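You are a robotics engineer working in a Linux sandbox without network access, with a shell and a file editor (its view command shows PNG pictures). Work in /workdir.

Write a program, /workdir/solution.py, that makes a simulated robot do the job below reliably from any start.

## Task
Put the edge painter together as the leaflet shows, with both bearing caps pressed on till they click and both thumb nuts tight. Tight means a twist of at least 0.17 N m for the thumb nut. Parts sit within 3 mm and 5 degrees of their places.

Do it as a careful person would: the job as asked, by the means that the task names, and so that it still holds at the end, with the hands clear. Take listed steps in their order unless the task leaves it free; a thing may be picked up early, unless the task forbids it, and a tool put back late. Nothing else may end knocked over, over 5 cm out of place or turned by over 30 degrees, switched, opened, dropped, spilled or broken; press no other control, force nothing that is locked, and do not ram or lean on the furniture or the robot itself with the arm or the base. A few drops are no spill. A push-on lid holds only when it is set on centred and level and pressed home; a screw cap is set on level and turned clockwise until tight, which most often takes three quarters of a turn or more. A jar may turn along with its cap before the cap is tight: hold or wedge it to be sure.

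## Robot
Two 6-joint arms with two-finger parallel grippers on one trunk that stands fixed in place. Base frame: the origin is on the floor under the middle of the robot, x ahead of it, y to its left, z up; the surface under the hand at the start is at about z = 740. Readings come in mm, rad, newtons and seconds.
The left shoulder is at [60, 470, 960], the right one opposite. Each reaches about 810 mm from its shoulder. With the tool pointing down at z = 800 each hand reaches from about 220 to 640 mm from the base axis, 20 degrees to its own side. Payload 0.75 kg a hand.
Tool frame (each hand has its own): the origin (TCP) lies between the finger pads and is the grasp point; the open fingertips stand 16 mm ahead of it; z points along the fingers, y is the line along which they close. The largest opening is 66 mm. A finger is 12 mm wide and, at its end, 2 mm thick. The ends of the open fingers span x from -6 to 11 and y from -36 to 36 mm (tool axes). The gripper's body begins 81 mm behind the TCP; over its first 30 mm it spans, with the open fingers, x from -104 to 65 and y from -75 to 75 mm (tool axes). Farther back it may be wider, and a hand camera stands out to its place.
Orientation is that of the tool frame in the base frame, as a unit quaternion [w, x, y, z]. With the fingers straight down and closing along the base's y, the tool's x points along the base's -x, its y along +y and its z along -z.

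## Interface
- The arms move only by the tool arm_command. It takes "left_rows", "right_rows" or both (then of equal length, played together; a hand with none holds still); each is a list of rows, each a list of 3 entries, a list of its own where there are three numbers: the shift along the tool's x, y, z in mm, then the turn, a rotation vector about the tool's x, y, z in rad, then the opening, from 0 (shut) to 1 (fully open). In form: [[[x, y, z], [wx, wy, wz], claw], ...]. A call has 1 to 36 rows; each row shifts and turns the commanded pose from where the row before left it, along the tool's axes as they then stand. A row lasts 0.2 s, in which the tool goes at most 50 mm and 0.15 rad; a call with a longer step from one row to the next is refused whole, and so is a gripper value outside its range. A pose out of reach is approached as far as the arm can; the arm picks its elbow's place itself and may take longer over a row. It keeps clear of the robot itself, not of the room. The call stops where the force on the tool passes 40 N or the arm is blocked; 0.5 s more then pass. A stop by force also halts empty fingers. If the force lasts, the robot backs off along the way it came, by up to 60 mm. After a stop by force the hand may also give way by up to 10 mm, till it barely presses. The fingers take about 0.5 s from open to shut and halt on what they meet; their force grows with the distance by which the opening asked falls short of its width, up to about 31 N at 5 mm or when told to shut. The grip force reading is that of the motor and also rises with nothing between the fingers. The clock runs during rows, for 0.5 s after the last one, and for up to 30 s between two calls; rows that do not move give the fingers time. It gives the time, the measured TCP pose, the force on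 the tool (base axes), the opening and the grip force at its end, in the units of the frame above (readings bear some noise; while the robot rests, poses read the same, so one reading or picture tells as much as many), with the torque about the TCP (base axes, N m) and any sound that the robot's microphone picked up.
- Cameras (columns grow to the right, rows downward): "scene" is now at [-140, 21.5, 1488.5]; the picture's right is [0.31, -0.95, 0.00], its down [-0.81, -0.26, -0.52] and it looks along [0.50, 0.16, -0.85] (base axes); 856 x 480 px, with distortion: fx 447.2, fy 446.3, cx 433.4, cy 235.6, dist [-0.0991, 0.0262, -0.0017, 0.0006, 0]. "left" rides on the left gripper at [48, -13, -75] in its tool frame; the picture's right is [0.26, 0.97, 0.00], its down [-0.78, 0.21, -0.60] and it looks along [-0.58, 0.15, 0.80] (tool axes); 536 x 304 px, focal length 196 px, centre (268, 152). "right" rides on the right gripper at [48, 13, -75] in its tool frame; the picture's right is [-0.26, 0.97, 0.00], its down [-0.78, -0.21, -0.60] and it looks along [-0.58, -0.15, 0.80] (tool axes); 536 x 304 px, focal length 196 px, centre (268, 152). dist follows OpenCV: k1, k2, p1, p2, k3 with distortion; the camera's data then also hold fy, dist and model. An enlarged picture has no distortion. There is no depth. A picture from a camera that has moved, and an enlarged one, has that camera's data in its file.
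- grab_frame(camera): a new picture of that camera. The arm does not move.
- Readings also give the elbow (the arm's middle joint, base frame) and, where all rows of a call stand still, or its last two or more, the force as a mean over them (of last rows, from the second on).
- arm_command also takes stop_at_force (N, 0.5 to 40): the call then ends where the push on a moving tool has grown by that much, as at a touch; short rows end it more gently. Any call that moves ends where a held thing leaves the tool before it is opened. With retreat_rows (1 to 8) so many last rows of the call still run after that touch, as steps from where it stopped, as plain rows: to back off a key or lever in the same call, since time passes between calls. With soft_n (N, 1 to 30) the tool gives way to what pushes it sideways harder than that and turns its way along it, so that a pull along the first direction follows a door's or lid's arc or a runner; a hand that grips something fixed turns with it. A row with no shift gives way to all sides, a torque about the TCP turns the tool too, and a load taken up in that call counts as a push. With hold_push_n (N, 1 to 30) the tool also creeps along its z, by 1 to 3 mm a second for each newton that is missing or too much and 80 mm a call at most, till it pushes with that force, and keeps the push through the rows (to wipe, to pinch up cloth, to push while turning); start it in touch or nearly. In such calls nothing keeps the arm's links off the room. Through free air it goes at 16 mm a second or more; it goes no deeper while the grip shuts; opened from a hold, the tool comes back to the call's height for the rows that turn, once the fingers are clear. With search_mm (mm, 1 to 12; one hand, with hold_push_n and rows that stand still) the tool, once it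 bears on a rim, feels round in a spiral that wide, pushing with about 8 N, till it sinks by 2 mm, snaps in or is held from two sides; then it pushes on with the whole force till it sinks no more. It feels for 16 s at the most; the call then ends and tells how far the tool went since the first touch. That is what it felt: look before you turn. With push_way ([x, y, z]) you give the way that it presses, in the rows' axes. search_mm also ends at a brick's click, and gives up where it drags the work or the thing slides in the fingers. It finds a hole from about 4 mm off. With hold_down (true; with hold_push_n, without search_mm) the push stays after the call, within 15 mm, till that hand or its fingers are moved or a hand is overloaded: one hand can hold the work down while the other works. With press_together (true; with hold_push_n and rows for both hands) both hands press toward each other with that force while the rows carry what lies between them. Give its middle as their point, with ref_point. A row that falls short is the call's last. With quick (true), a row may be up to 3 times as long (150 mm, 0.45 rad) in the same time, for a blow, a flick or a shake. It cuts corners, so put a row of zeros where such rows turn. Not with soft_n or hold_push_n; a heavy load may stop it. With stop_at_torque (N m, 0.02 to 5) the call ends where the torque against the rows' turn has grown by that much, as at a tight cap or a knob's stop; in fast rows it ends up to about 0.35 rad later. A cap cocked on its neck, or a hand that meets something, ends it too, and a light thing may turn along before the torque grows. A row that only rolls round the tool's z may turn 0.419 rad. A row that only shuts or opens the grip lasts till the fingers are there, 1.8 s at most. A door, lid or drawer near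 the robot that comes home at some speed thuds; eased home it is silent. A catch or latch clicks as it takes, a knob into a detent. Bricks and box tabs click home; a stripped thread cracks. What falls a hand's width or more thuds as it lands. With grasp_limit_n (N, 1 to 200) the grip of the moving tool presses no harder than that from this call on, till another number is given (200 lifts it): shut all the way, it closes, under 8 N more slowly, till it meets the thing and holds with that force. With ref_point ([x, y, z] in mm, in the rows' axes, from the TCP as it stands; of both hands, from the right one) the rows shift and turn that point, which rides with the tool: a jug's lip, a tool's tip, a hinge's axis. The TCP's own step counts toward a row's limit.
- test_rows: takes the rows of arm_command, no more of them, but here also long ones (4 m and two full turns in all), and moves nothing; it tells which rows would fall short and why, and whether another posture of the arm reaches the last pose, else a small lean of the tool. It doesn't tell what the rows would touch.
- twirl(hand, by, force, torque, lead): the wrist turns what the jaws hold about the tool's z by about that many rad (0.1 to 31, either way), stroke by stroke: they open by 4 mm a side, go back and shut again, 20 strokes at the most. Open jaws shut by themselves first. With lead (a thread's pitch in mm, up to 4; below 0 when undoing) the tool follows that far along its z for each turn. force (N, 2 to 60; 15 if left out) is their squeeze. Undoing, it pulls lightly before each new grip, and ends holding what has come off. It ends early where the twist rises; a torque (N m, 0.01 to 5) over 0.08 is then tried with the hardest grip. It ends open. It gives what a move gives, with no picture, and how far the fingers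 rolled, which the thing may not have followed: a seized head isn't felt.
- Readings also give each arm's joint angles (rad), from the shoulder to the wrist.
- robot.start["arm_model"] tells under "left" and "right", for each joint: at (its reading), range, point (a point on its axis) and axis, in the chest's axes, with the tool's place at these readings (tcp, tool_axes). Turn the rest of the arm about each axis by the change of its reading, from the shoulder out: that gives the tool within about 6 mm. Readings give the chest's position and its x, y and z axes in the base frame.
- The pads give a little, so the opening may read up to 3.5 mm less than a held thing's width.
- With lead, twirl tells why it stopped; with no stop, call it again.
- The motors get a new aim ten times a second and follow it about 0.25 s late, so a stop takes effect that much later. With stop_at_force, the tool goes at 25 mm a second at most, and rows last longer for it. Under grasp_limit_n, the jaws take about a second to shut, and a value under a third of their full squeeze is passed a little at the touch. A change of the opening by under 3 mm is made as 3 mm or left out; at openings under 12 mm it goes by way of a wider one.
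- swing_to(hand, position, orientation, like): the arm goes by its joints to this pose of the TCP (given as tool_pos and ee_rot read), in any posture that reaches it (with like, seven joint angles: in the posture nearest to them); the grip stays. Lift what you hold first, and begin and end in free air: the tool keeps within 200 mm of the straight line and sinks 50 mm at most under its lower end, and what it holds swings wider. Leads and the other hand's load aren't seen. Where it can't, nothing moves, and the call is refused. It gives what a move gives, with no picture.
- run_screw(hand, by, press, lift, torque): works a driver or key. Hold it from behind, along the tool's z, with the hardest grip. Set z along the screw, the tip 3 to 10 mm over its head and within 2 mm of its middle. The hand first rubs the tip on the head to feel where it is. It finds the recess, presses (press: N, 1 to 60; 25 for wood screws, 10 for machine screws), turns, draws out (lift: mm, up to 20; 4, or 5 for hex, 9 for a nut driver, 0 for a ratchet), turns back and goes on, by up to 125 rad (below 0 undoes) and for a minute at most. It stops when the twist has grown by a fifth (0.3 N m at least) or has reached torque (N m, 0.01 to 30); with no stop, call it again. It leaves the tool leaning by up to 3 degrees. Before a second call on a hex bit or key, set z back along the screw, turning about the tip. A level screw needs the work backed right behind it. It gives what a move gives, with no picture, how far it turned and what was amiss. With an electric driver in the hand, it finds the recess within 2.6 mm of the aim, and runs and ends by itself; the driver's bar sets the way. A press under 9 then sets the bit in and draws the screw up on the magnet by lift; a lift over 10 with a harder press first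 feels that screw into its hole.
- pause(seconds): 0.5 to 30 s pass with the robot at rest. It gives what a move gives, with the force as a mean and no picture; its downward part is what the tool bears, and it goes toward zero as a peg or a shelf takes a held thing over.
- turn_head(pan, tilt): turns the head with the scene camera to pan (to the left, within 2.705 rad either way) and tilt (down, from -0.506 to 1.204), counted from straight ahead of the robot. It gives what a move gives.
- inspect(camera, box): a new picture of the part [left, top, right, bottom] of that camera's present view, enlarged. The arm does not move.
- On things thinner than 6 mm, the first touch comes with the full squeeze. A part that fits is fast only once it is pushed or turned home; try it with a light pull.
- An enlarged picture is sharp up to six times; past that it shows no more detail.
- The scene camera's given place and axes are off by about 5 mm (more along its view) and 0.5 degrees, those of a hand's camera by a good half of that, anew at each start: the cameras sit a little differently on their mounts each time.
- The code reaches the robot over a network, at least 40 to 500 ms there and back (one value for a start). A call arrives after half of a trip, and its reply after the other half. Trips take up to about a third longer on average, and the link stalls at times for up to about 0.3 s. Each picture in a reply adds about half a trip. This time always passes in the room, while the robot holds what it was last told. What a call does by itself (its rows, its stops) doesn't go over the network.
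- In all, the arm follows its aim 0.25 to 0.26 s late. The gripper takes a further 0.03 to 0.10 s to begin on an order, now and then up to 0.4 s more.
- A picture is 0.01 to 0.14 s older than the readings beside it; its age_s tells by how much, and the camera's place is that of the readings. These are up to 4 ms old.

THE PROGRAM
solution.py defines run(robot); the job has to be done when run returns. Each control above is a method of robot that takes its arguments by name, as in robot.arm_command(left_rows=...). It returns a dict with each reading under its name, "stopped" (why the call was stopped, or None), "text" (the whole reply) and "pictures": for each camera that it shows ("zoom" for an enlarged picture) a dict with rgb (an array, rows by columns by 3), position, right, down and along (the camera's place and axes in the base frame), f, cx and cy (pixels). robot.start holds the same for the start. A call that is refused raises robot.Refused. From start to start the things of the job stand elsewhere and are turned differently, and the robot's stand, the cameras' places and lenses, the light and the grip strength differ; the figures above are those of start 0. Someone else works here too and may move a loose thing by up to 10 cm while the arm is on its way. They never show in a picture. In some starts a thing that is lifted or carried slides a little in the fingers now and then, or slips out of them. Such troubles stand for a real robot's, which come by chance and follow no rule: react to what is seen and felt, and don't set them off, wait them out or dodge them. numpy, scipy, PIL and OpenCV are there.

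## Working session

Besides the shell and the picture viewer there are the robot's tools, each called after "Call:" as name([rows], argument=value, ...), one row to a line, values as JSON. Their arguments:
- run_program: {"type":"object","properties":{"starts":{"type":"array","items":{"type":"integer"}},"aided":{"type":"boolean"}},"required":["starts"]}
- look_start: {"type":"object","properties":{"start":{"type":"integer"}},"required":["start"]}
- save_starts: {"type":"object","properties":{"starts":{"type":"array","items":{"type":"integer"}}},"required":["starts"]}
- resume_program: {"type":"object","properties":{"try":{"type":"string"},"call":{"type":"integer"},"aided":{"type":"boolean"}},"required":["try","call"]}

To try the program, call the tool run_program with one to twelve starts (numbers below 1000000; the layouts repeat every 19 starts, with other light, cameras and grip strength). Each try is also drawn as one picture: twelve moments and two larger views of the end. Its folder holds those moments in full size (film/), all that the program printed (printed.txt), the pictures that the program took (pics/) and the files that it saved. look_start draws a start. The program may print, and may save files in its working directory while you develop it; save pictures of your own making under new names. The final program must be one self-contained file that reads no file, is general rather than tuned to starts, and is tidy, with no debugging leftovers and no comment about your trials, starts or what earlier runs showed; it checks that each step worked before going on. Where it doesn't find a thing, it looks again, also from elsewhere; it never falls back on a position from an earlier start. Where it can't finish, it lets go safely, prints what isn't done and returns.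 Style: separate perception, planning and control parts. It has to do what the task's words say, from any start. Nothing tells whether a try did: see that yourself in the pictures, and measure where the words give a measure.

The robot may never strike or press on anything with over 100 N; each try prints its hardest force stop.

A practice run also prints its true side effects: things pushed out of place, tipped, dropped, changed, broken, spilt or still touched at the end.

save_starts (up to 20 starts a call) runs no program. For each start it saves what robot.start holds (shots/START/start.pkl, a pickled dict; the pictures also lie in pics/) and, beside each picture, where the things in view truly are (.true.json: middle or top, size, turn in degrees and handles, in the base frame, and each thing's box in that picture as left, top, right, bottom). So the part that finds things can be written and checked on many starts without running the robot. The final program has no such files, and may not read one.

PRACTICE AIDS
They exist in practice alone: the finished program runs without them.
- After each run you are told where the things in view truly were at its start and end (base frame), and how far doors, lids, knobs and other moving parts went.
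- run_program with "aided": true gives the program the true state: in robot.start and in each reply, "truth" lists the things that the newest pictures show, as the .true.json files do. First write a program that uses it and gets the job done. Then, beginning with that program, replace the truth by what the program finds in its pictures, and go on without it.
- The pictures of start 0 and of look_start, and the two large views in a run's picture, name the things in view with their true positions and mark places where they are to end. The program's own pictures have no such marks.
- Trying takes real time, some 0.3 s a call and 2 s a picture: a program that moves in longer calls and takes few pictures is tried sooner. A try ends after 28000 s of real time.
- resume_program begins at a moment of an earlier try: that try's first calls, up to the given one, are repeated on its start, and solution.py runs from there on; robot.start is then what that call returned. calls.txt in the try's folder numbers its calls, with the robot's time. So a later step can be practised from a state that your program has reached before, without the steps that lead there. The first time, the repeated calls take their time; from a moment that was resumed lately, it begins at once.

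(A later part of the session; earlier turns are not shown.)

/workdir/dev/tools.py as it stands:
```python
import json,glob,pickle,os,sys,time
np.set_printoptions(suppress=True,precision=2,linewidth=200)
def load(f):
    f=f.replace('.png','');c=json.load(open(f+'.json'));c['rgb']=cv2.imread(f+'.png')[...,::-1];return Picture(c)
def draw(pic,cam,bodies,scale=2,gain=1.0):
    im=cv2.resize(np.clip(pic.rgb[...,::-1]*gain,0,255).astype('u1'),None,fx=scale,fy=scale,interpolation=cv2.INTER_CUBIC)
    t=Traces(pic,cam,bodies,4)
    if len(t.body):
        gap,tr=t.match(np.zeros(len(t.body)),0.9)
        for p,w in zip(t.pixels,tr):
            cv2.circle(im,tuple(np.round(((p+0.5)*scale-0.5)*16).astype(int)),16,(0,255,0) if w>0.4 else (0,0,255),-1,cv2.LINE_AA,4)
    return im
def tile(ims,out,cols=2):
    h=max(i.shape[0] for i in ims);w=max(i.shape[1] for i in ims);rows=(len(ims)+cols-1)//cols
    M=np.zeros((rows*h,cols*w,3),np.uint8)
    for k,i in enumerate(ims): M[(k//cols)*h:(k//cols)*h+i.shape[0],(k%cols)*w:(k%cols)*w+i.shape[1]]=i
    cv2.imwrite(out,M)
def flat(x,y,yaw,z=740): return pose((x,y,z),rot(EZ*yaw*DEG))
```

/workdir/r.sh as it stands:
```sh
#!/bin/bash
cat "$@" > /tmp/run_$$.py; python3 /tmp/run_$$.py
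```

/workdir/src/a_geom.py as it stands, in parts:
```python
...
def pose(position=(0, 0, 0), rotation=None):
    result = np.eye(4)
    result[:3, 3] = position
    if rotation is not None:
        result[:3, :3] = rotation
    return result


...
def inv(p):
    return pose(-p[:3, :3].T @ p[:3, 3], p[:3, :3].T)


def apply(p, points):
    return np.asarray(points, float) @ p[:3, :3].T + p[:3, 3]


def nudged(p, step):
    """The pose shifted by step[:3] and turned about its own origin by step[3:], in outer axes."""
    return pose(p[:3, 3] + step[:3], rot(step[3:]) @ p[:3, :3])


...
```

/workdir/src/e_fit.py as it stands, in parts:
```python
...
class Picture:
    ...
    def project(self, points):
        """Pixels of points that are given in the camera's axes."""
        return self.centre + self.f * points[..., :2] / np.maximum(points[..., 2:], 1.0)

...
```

View /workdir/v/a.png

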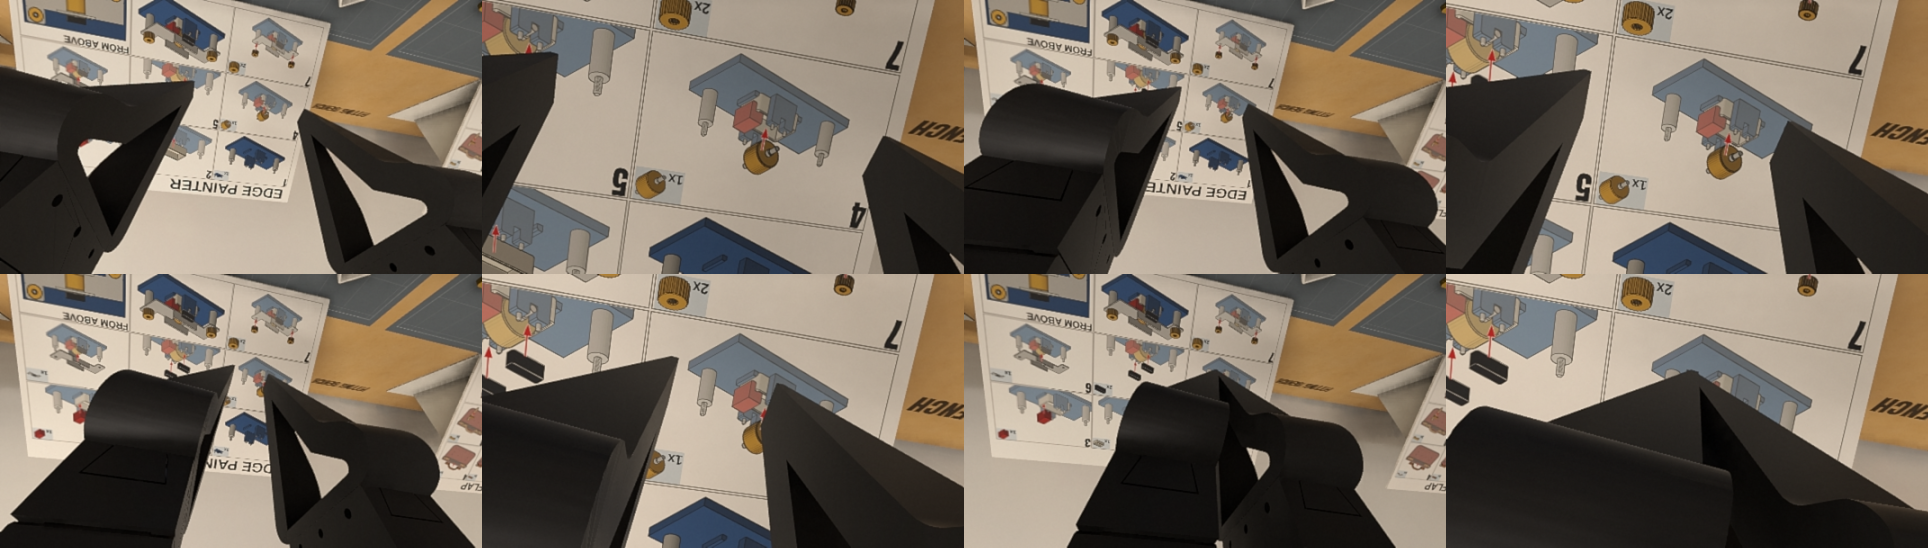

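View /workdir/v/b.png

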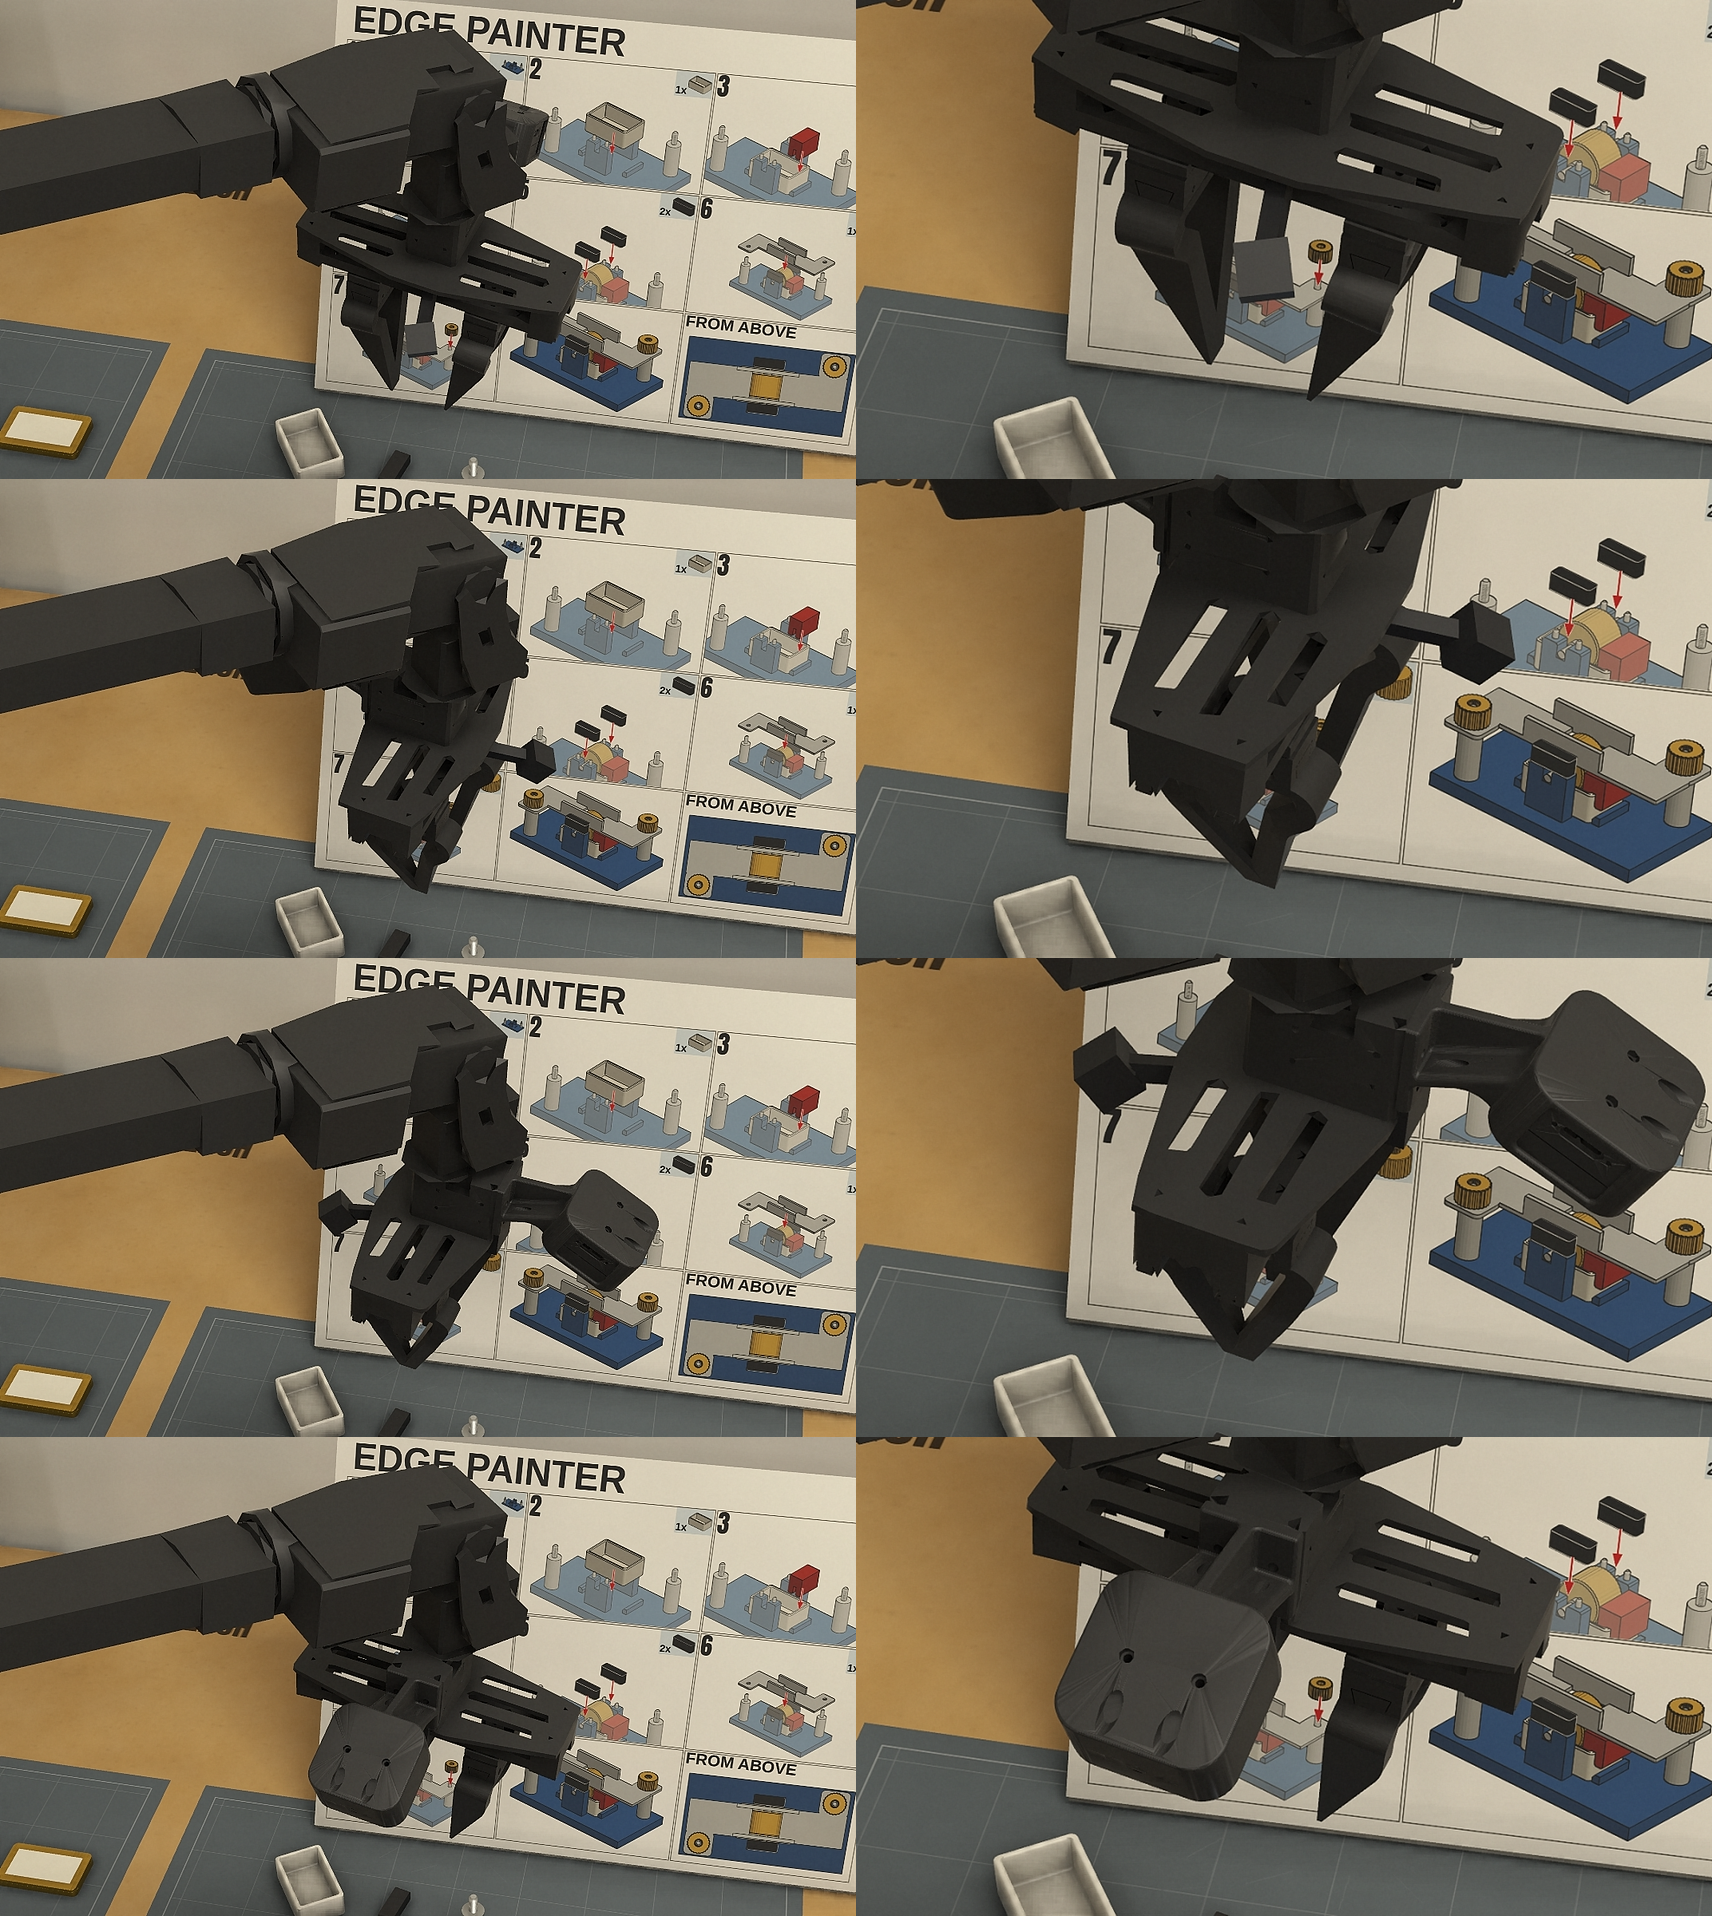

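View /workdir/v/c.png

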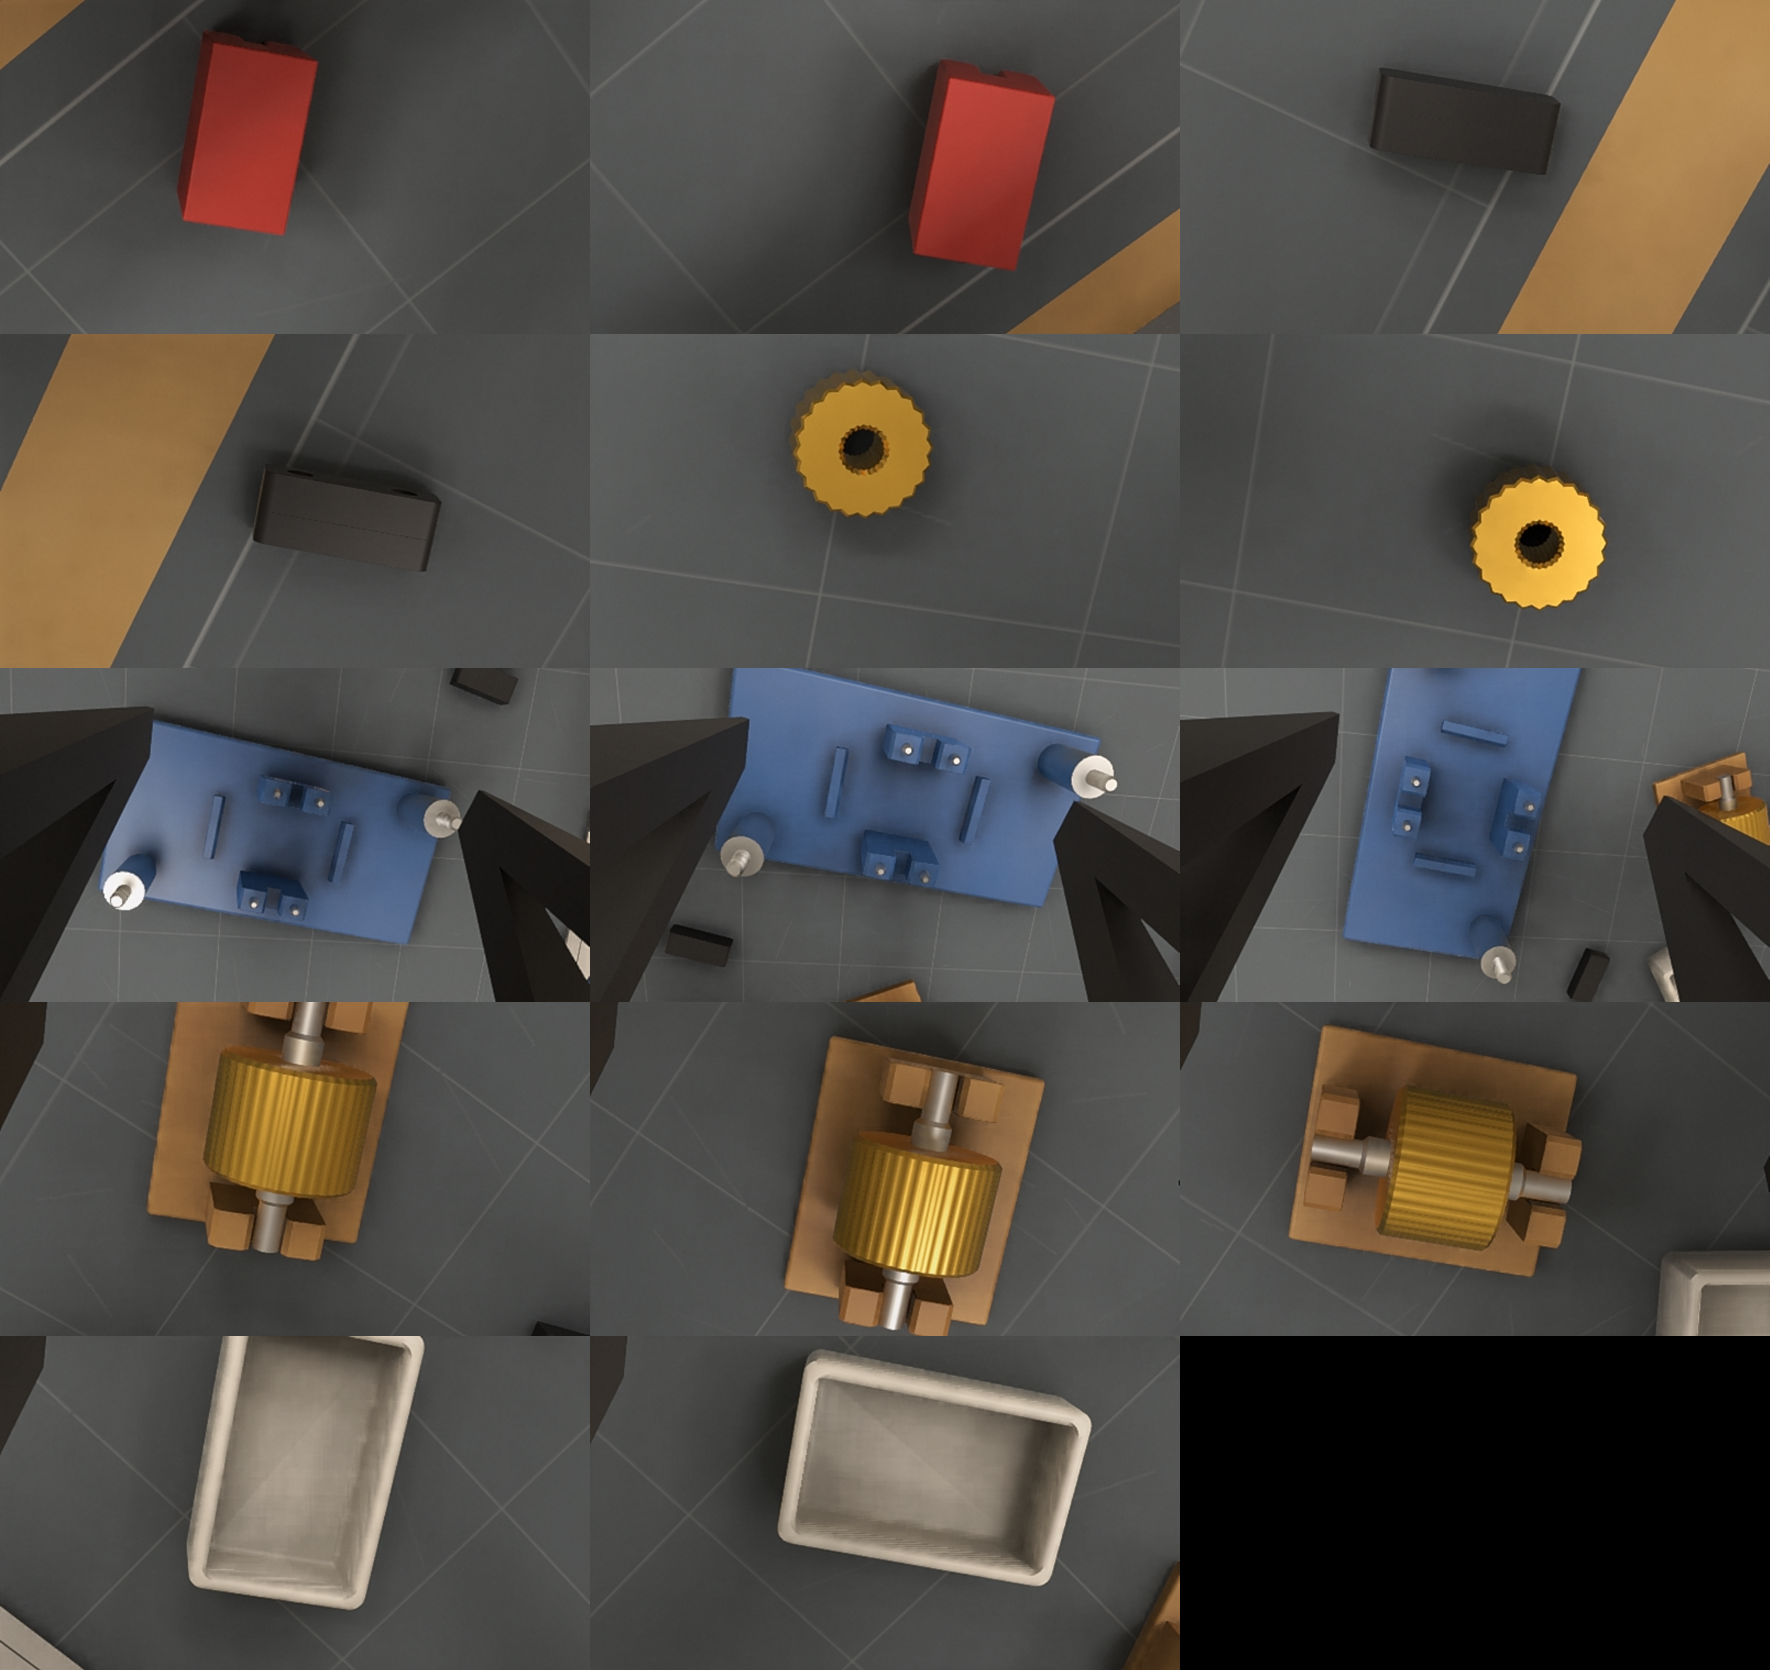

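```bash
cd /workdir; cat > dev/grid.py <<'EOF'
import cv2,sys,numpy as np
def gridded(f,s=3,g=0.5,crop=None,step=20):
    im=cv2.imread(f);x0,y0=0,0
    if crop: x0,y0=crop[:2];im=im[crop[1]:crop[3],crop[0]:crop[2]]
    im=cv2.resize((255*(im/255.)**g).astype('u1'),None,fx=s,fy=s,interpolation=cv2.INTER_CUBIC)
    for x in range(-(-x0//step)*step,x0+im.shape[1]//s,step):
        for y in range(-(-y0//step)*step,y0+im.shape[0]//s,step): cv2.circle(im,((x-x0)*s,(y-y0)*s),1,(0,255,255),-1)
        cv2.putText(im,str(x),((x-x0)*s-10,12),0,0.35,(0,0,255))
    for y in range(-(-y0//step)*step,y0+im.shape[0]//s,step): cv2.putText(im,str(y),(0,(y-y0)*s+4),0,0.35,(0,0,255))
    return im
EOF
python3 -c "
import sys;sys.path.insert(0,'dev')
from grid import *
P='runs/006_start1/pics/'
cv2.imwrite('v/a.png',np.vstack([gridded(P+n,3,0.5,(0,60,536,304)) for n in ('005_left.png','008_left.png')]))
"; head -4 runs/006_start1/printed.txt; cat runs/006_start1/pics/005_left.json runs/006_start1/pics/006_zoom.json
```

```text
3  t=5.1 cmd [470. 130. 960.] err [-0.1  1.7 -2.9] rot [0.22 0.45 0.07] F [1.0, -0.6, 1.6] T [0.06, 0.04, 0.07] gap 66.0 0.1 q [0.852, 0.379, 0.0, 1.515, -0.574, 0.911, 1.133] 
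6  t=7.1 cmd [470. 130. 960.] err [-0.7  1.2 -5.6] rot [0.44 0.45 0.14] F [-1.0, 1.3, 0.7] T [-0.04, -0.02, -0.03] gap 40.1 0.1 q [0.855, 0.384, 0.0, 1.515, -0.578, 0.913, 1.138] 
9  t=9.2 cmd [470. 130. 960.] err [-0.8  1.2 -5.9] rot [0.51 0.56 0.28] F [-0.1, 0.5, 1.3] T [0.0, -0.02, -0.02] gap 20.1 0.1 q [0.855, 0.384, 0.0, 1.515, -0.578, 0.913, 1.138] 
12  t=11.2 cmd [470. 130. 960.] err [-0.9  1.2 -6.2] rot [0.51 0.56 0.28] F [-2.1, 0.9, -0.1] T [-0.02, -0.03, -0.03] gap 0.0 25.6 q [0.855, 0.384, 0.0, 1.515, -0.576, 0.913, 1.138] 
{"position": [387.2, 118.5, 990.1], "right": [-0.2132, 0.9665, -0.1429], "down": [0.2993, 0.2038, 0.9321], "along": [0.93, 0.1559, -0.3327], "f": 195.6, "cx": 268.0, "cy": 152.0, "age_s": 0.041}{"position": [387.2, 118.6, 990.1], "right": [-0.2132, 0.9666, -0.1428], "down": [0.2993, 0.2037, 0.9321], "along": [0.93, 0.1559, -0.3327], "f": 582.3, "cx": 238.2, "cy": 244.3, "age_s": 0.017}
```

View /workdir/v/a.png

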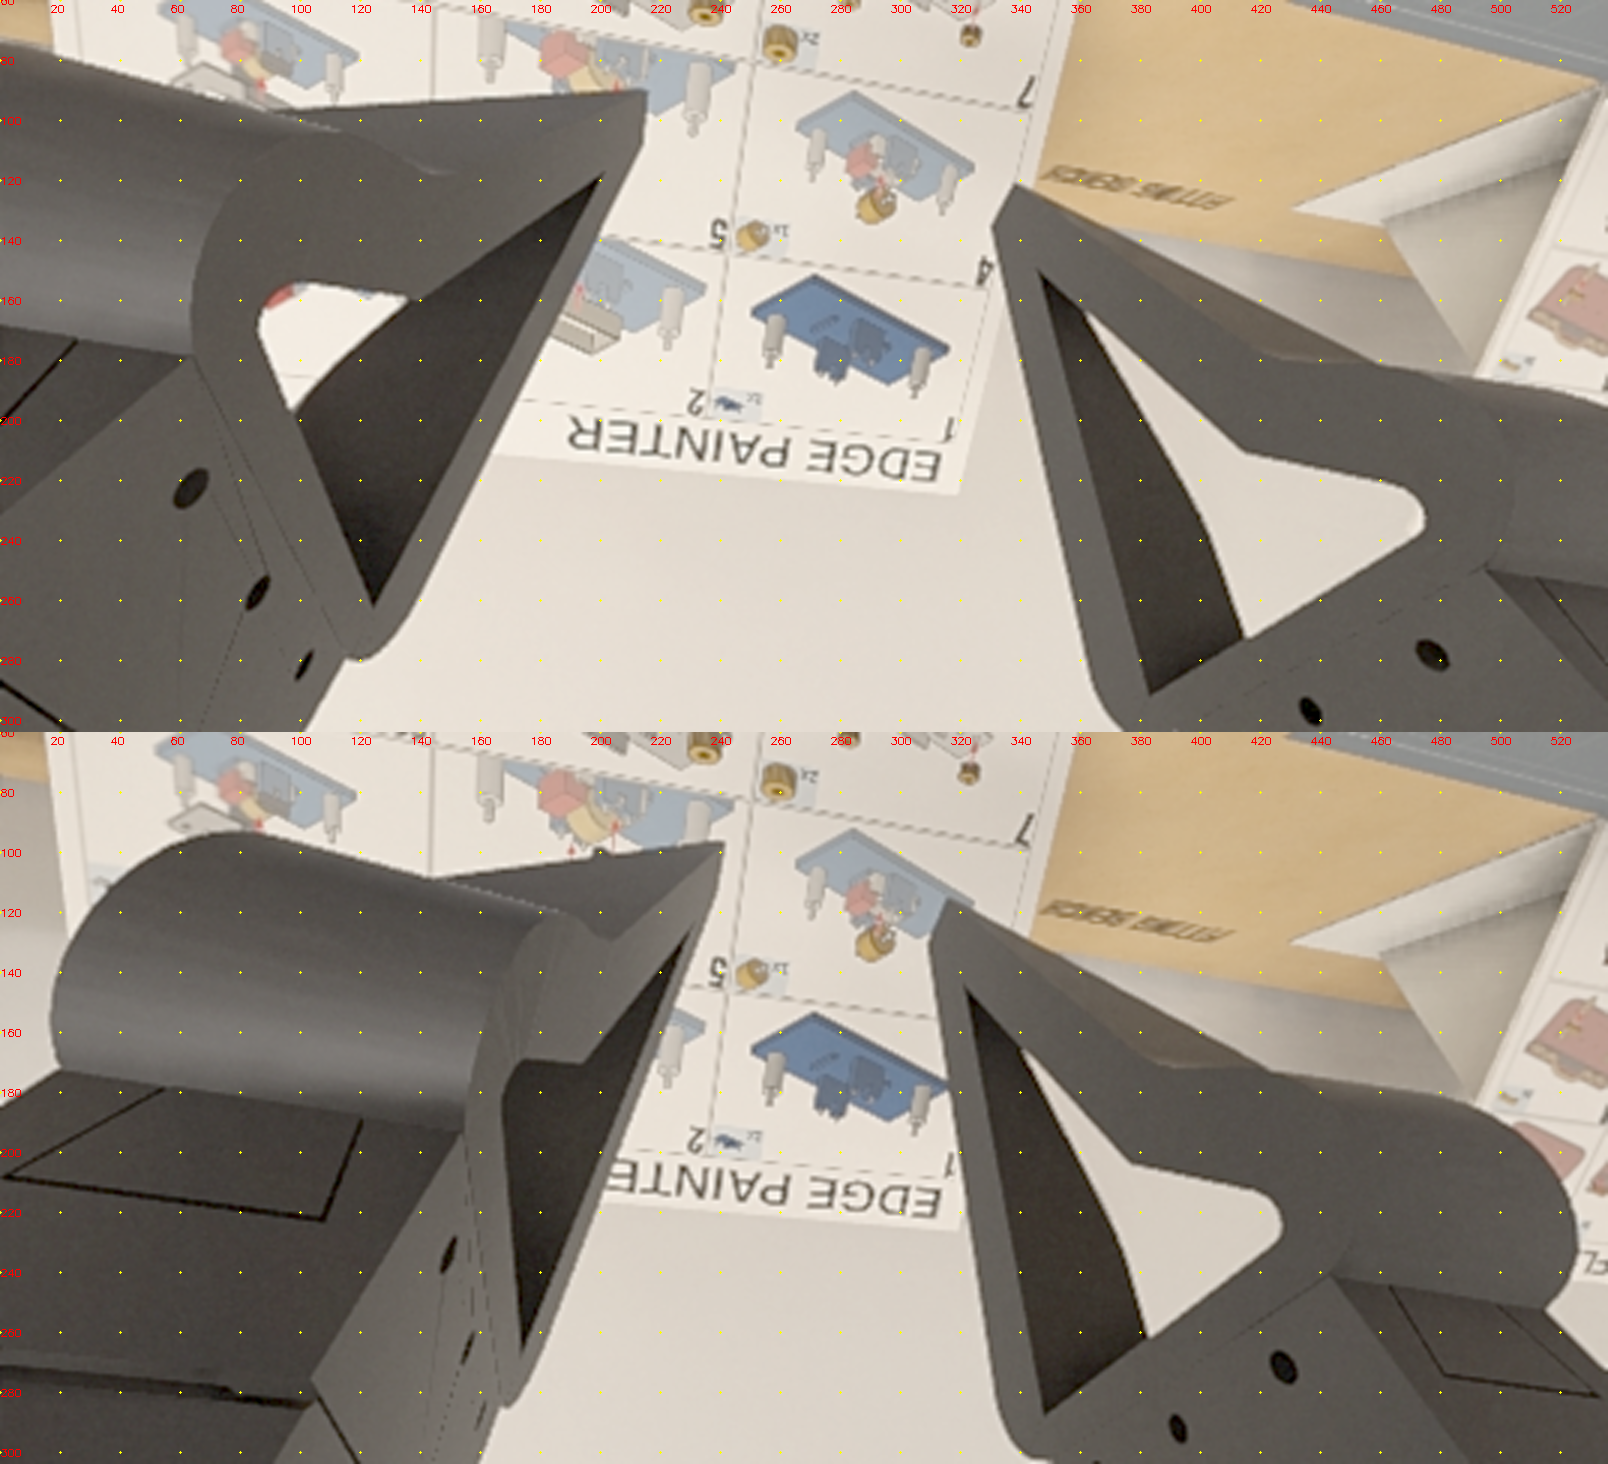

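```bash
cd /workdir; cat > dev/t3.py <<'EOF'
from scipy.optimize import least_squares
pic=load('runs/006_start1/pics/005_left.png')
log=pickle.load(open('runs/006_start1/log.pkl','rb'))
r=[l for l in log if l[0]==3][0][3]
q=r['left_ee_rot'];T=pose(r['left_tool_pos'],Rotation.from_quat(q[1:]+q[:1]).as_matrix())
X=inv(T)@pic.camera;print(np.round(X,4))
np.set_printoptions(precision=4);print(X)
obs={ (66,-1):dict(A=(215.5,90.3),B=(214.3,107.7),C=(201.3,117),D=(125,262),E=(64,178.3),F=(147.7,118),G=(63.7,222.7)),
(66,1):dict(A=(338.3,121),B=(330.7,136),C=(346.3,150),D=(383.3,291.7),E=(495.7,249.3),F=(426.7,179),G=(477.3,278.3),H=(415,210.3)),
(40.1,-1):dict(A=(241.7,96.7),B=(239.3,113.3),C=(230,123.3),D=(174.3,266.7),E=(154.3,193.7),F=(204,129.3),G=(149.3,234.3),H=(194.3,170),K=(20.7,173.3)),
(40.1,1):dict(A=(316.3,115),B=(310,130),C=(322.3,144),D=(348.3,287.7),E=(445.7,241.7),F=(386.7,169.3),G=(427.7,271.7),H=(376.7,203.3),K=(515,252.3))}
names='ABCDEFGHK'
def res(x):
    C=nudged(X,np.r_[0,x[0],0,x[1:4]]);o=list(x[1:4]/0.005)
    for (g,s),d in obs.items():
        for n,uv in d.items():
            p=x[4+3*names.index(n):][:3];o+=list(pic.project(apply(inv(C),[p[0],s*(p[1]+g/2),p[2]]))+0.5-uv)
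    return o
s=least_squares(res,np.r_[0,0,0,0,[0,0,-20]*9]);np.set_printoptions(precision=2);print(s.x[:4],np.std(s.fun))
for i,n in enumerate(names): print(n,s.x[4+3*i:][:3])
EOF
./r.sh src/a_geom.py src/c_shape.py src/e_fit.py dev/tools.py dev/t3.py
```

```text
[[  0.26  -0.77  -0.58  49.38]
 [  0.97   0.21   0.15 -12.98]
 [  0.    -0.6    0.8  -74.13]
 [  0.     0.     0.     1.  ]]
[[  0.2578  -0.7749  -0.5771  49.3826]
 [  0.9662   0.207    0.1536 -12.9756]
 [  0.0005  -0.5972   0.8021 -74.1318]
 [  0.       0.       0.       1.    ]]
[-3.46  0.    0.    0.  ] 0.3731829876244496
A [10.59  0.24 21.83]
B [ 1.68 -0.18 20.6 ]
C [4.14 2.3  4.24]
D [-14.51   7.03 -49.39]
E [ 21.55   7.91 -53.03]
F [ 22.11   5.41 -32.75]
G [ 14.05   8.14 -55.77]
H [ 12.61   6.09 -37.08]
K [ 21.16  26.66 -52.92]
```

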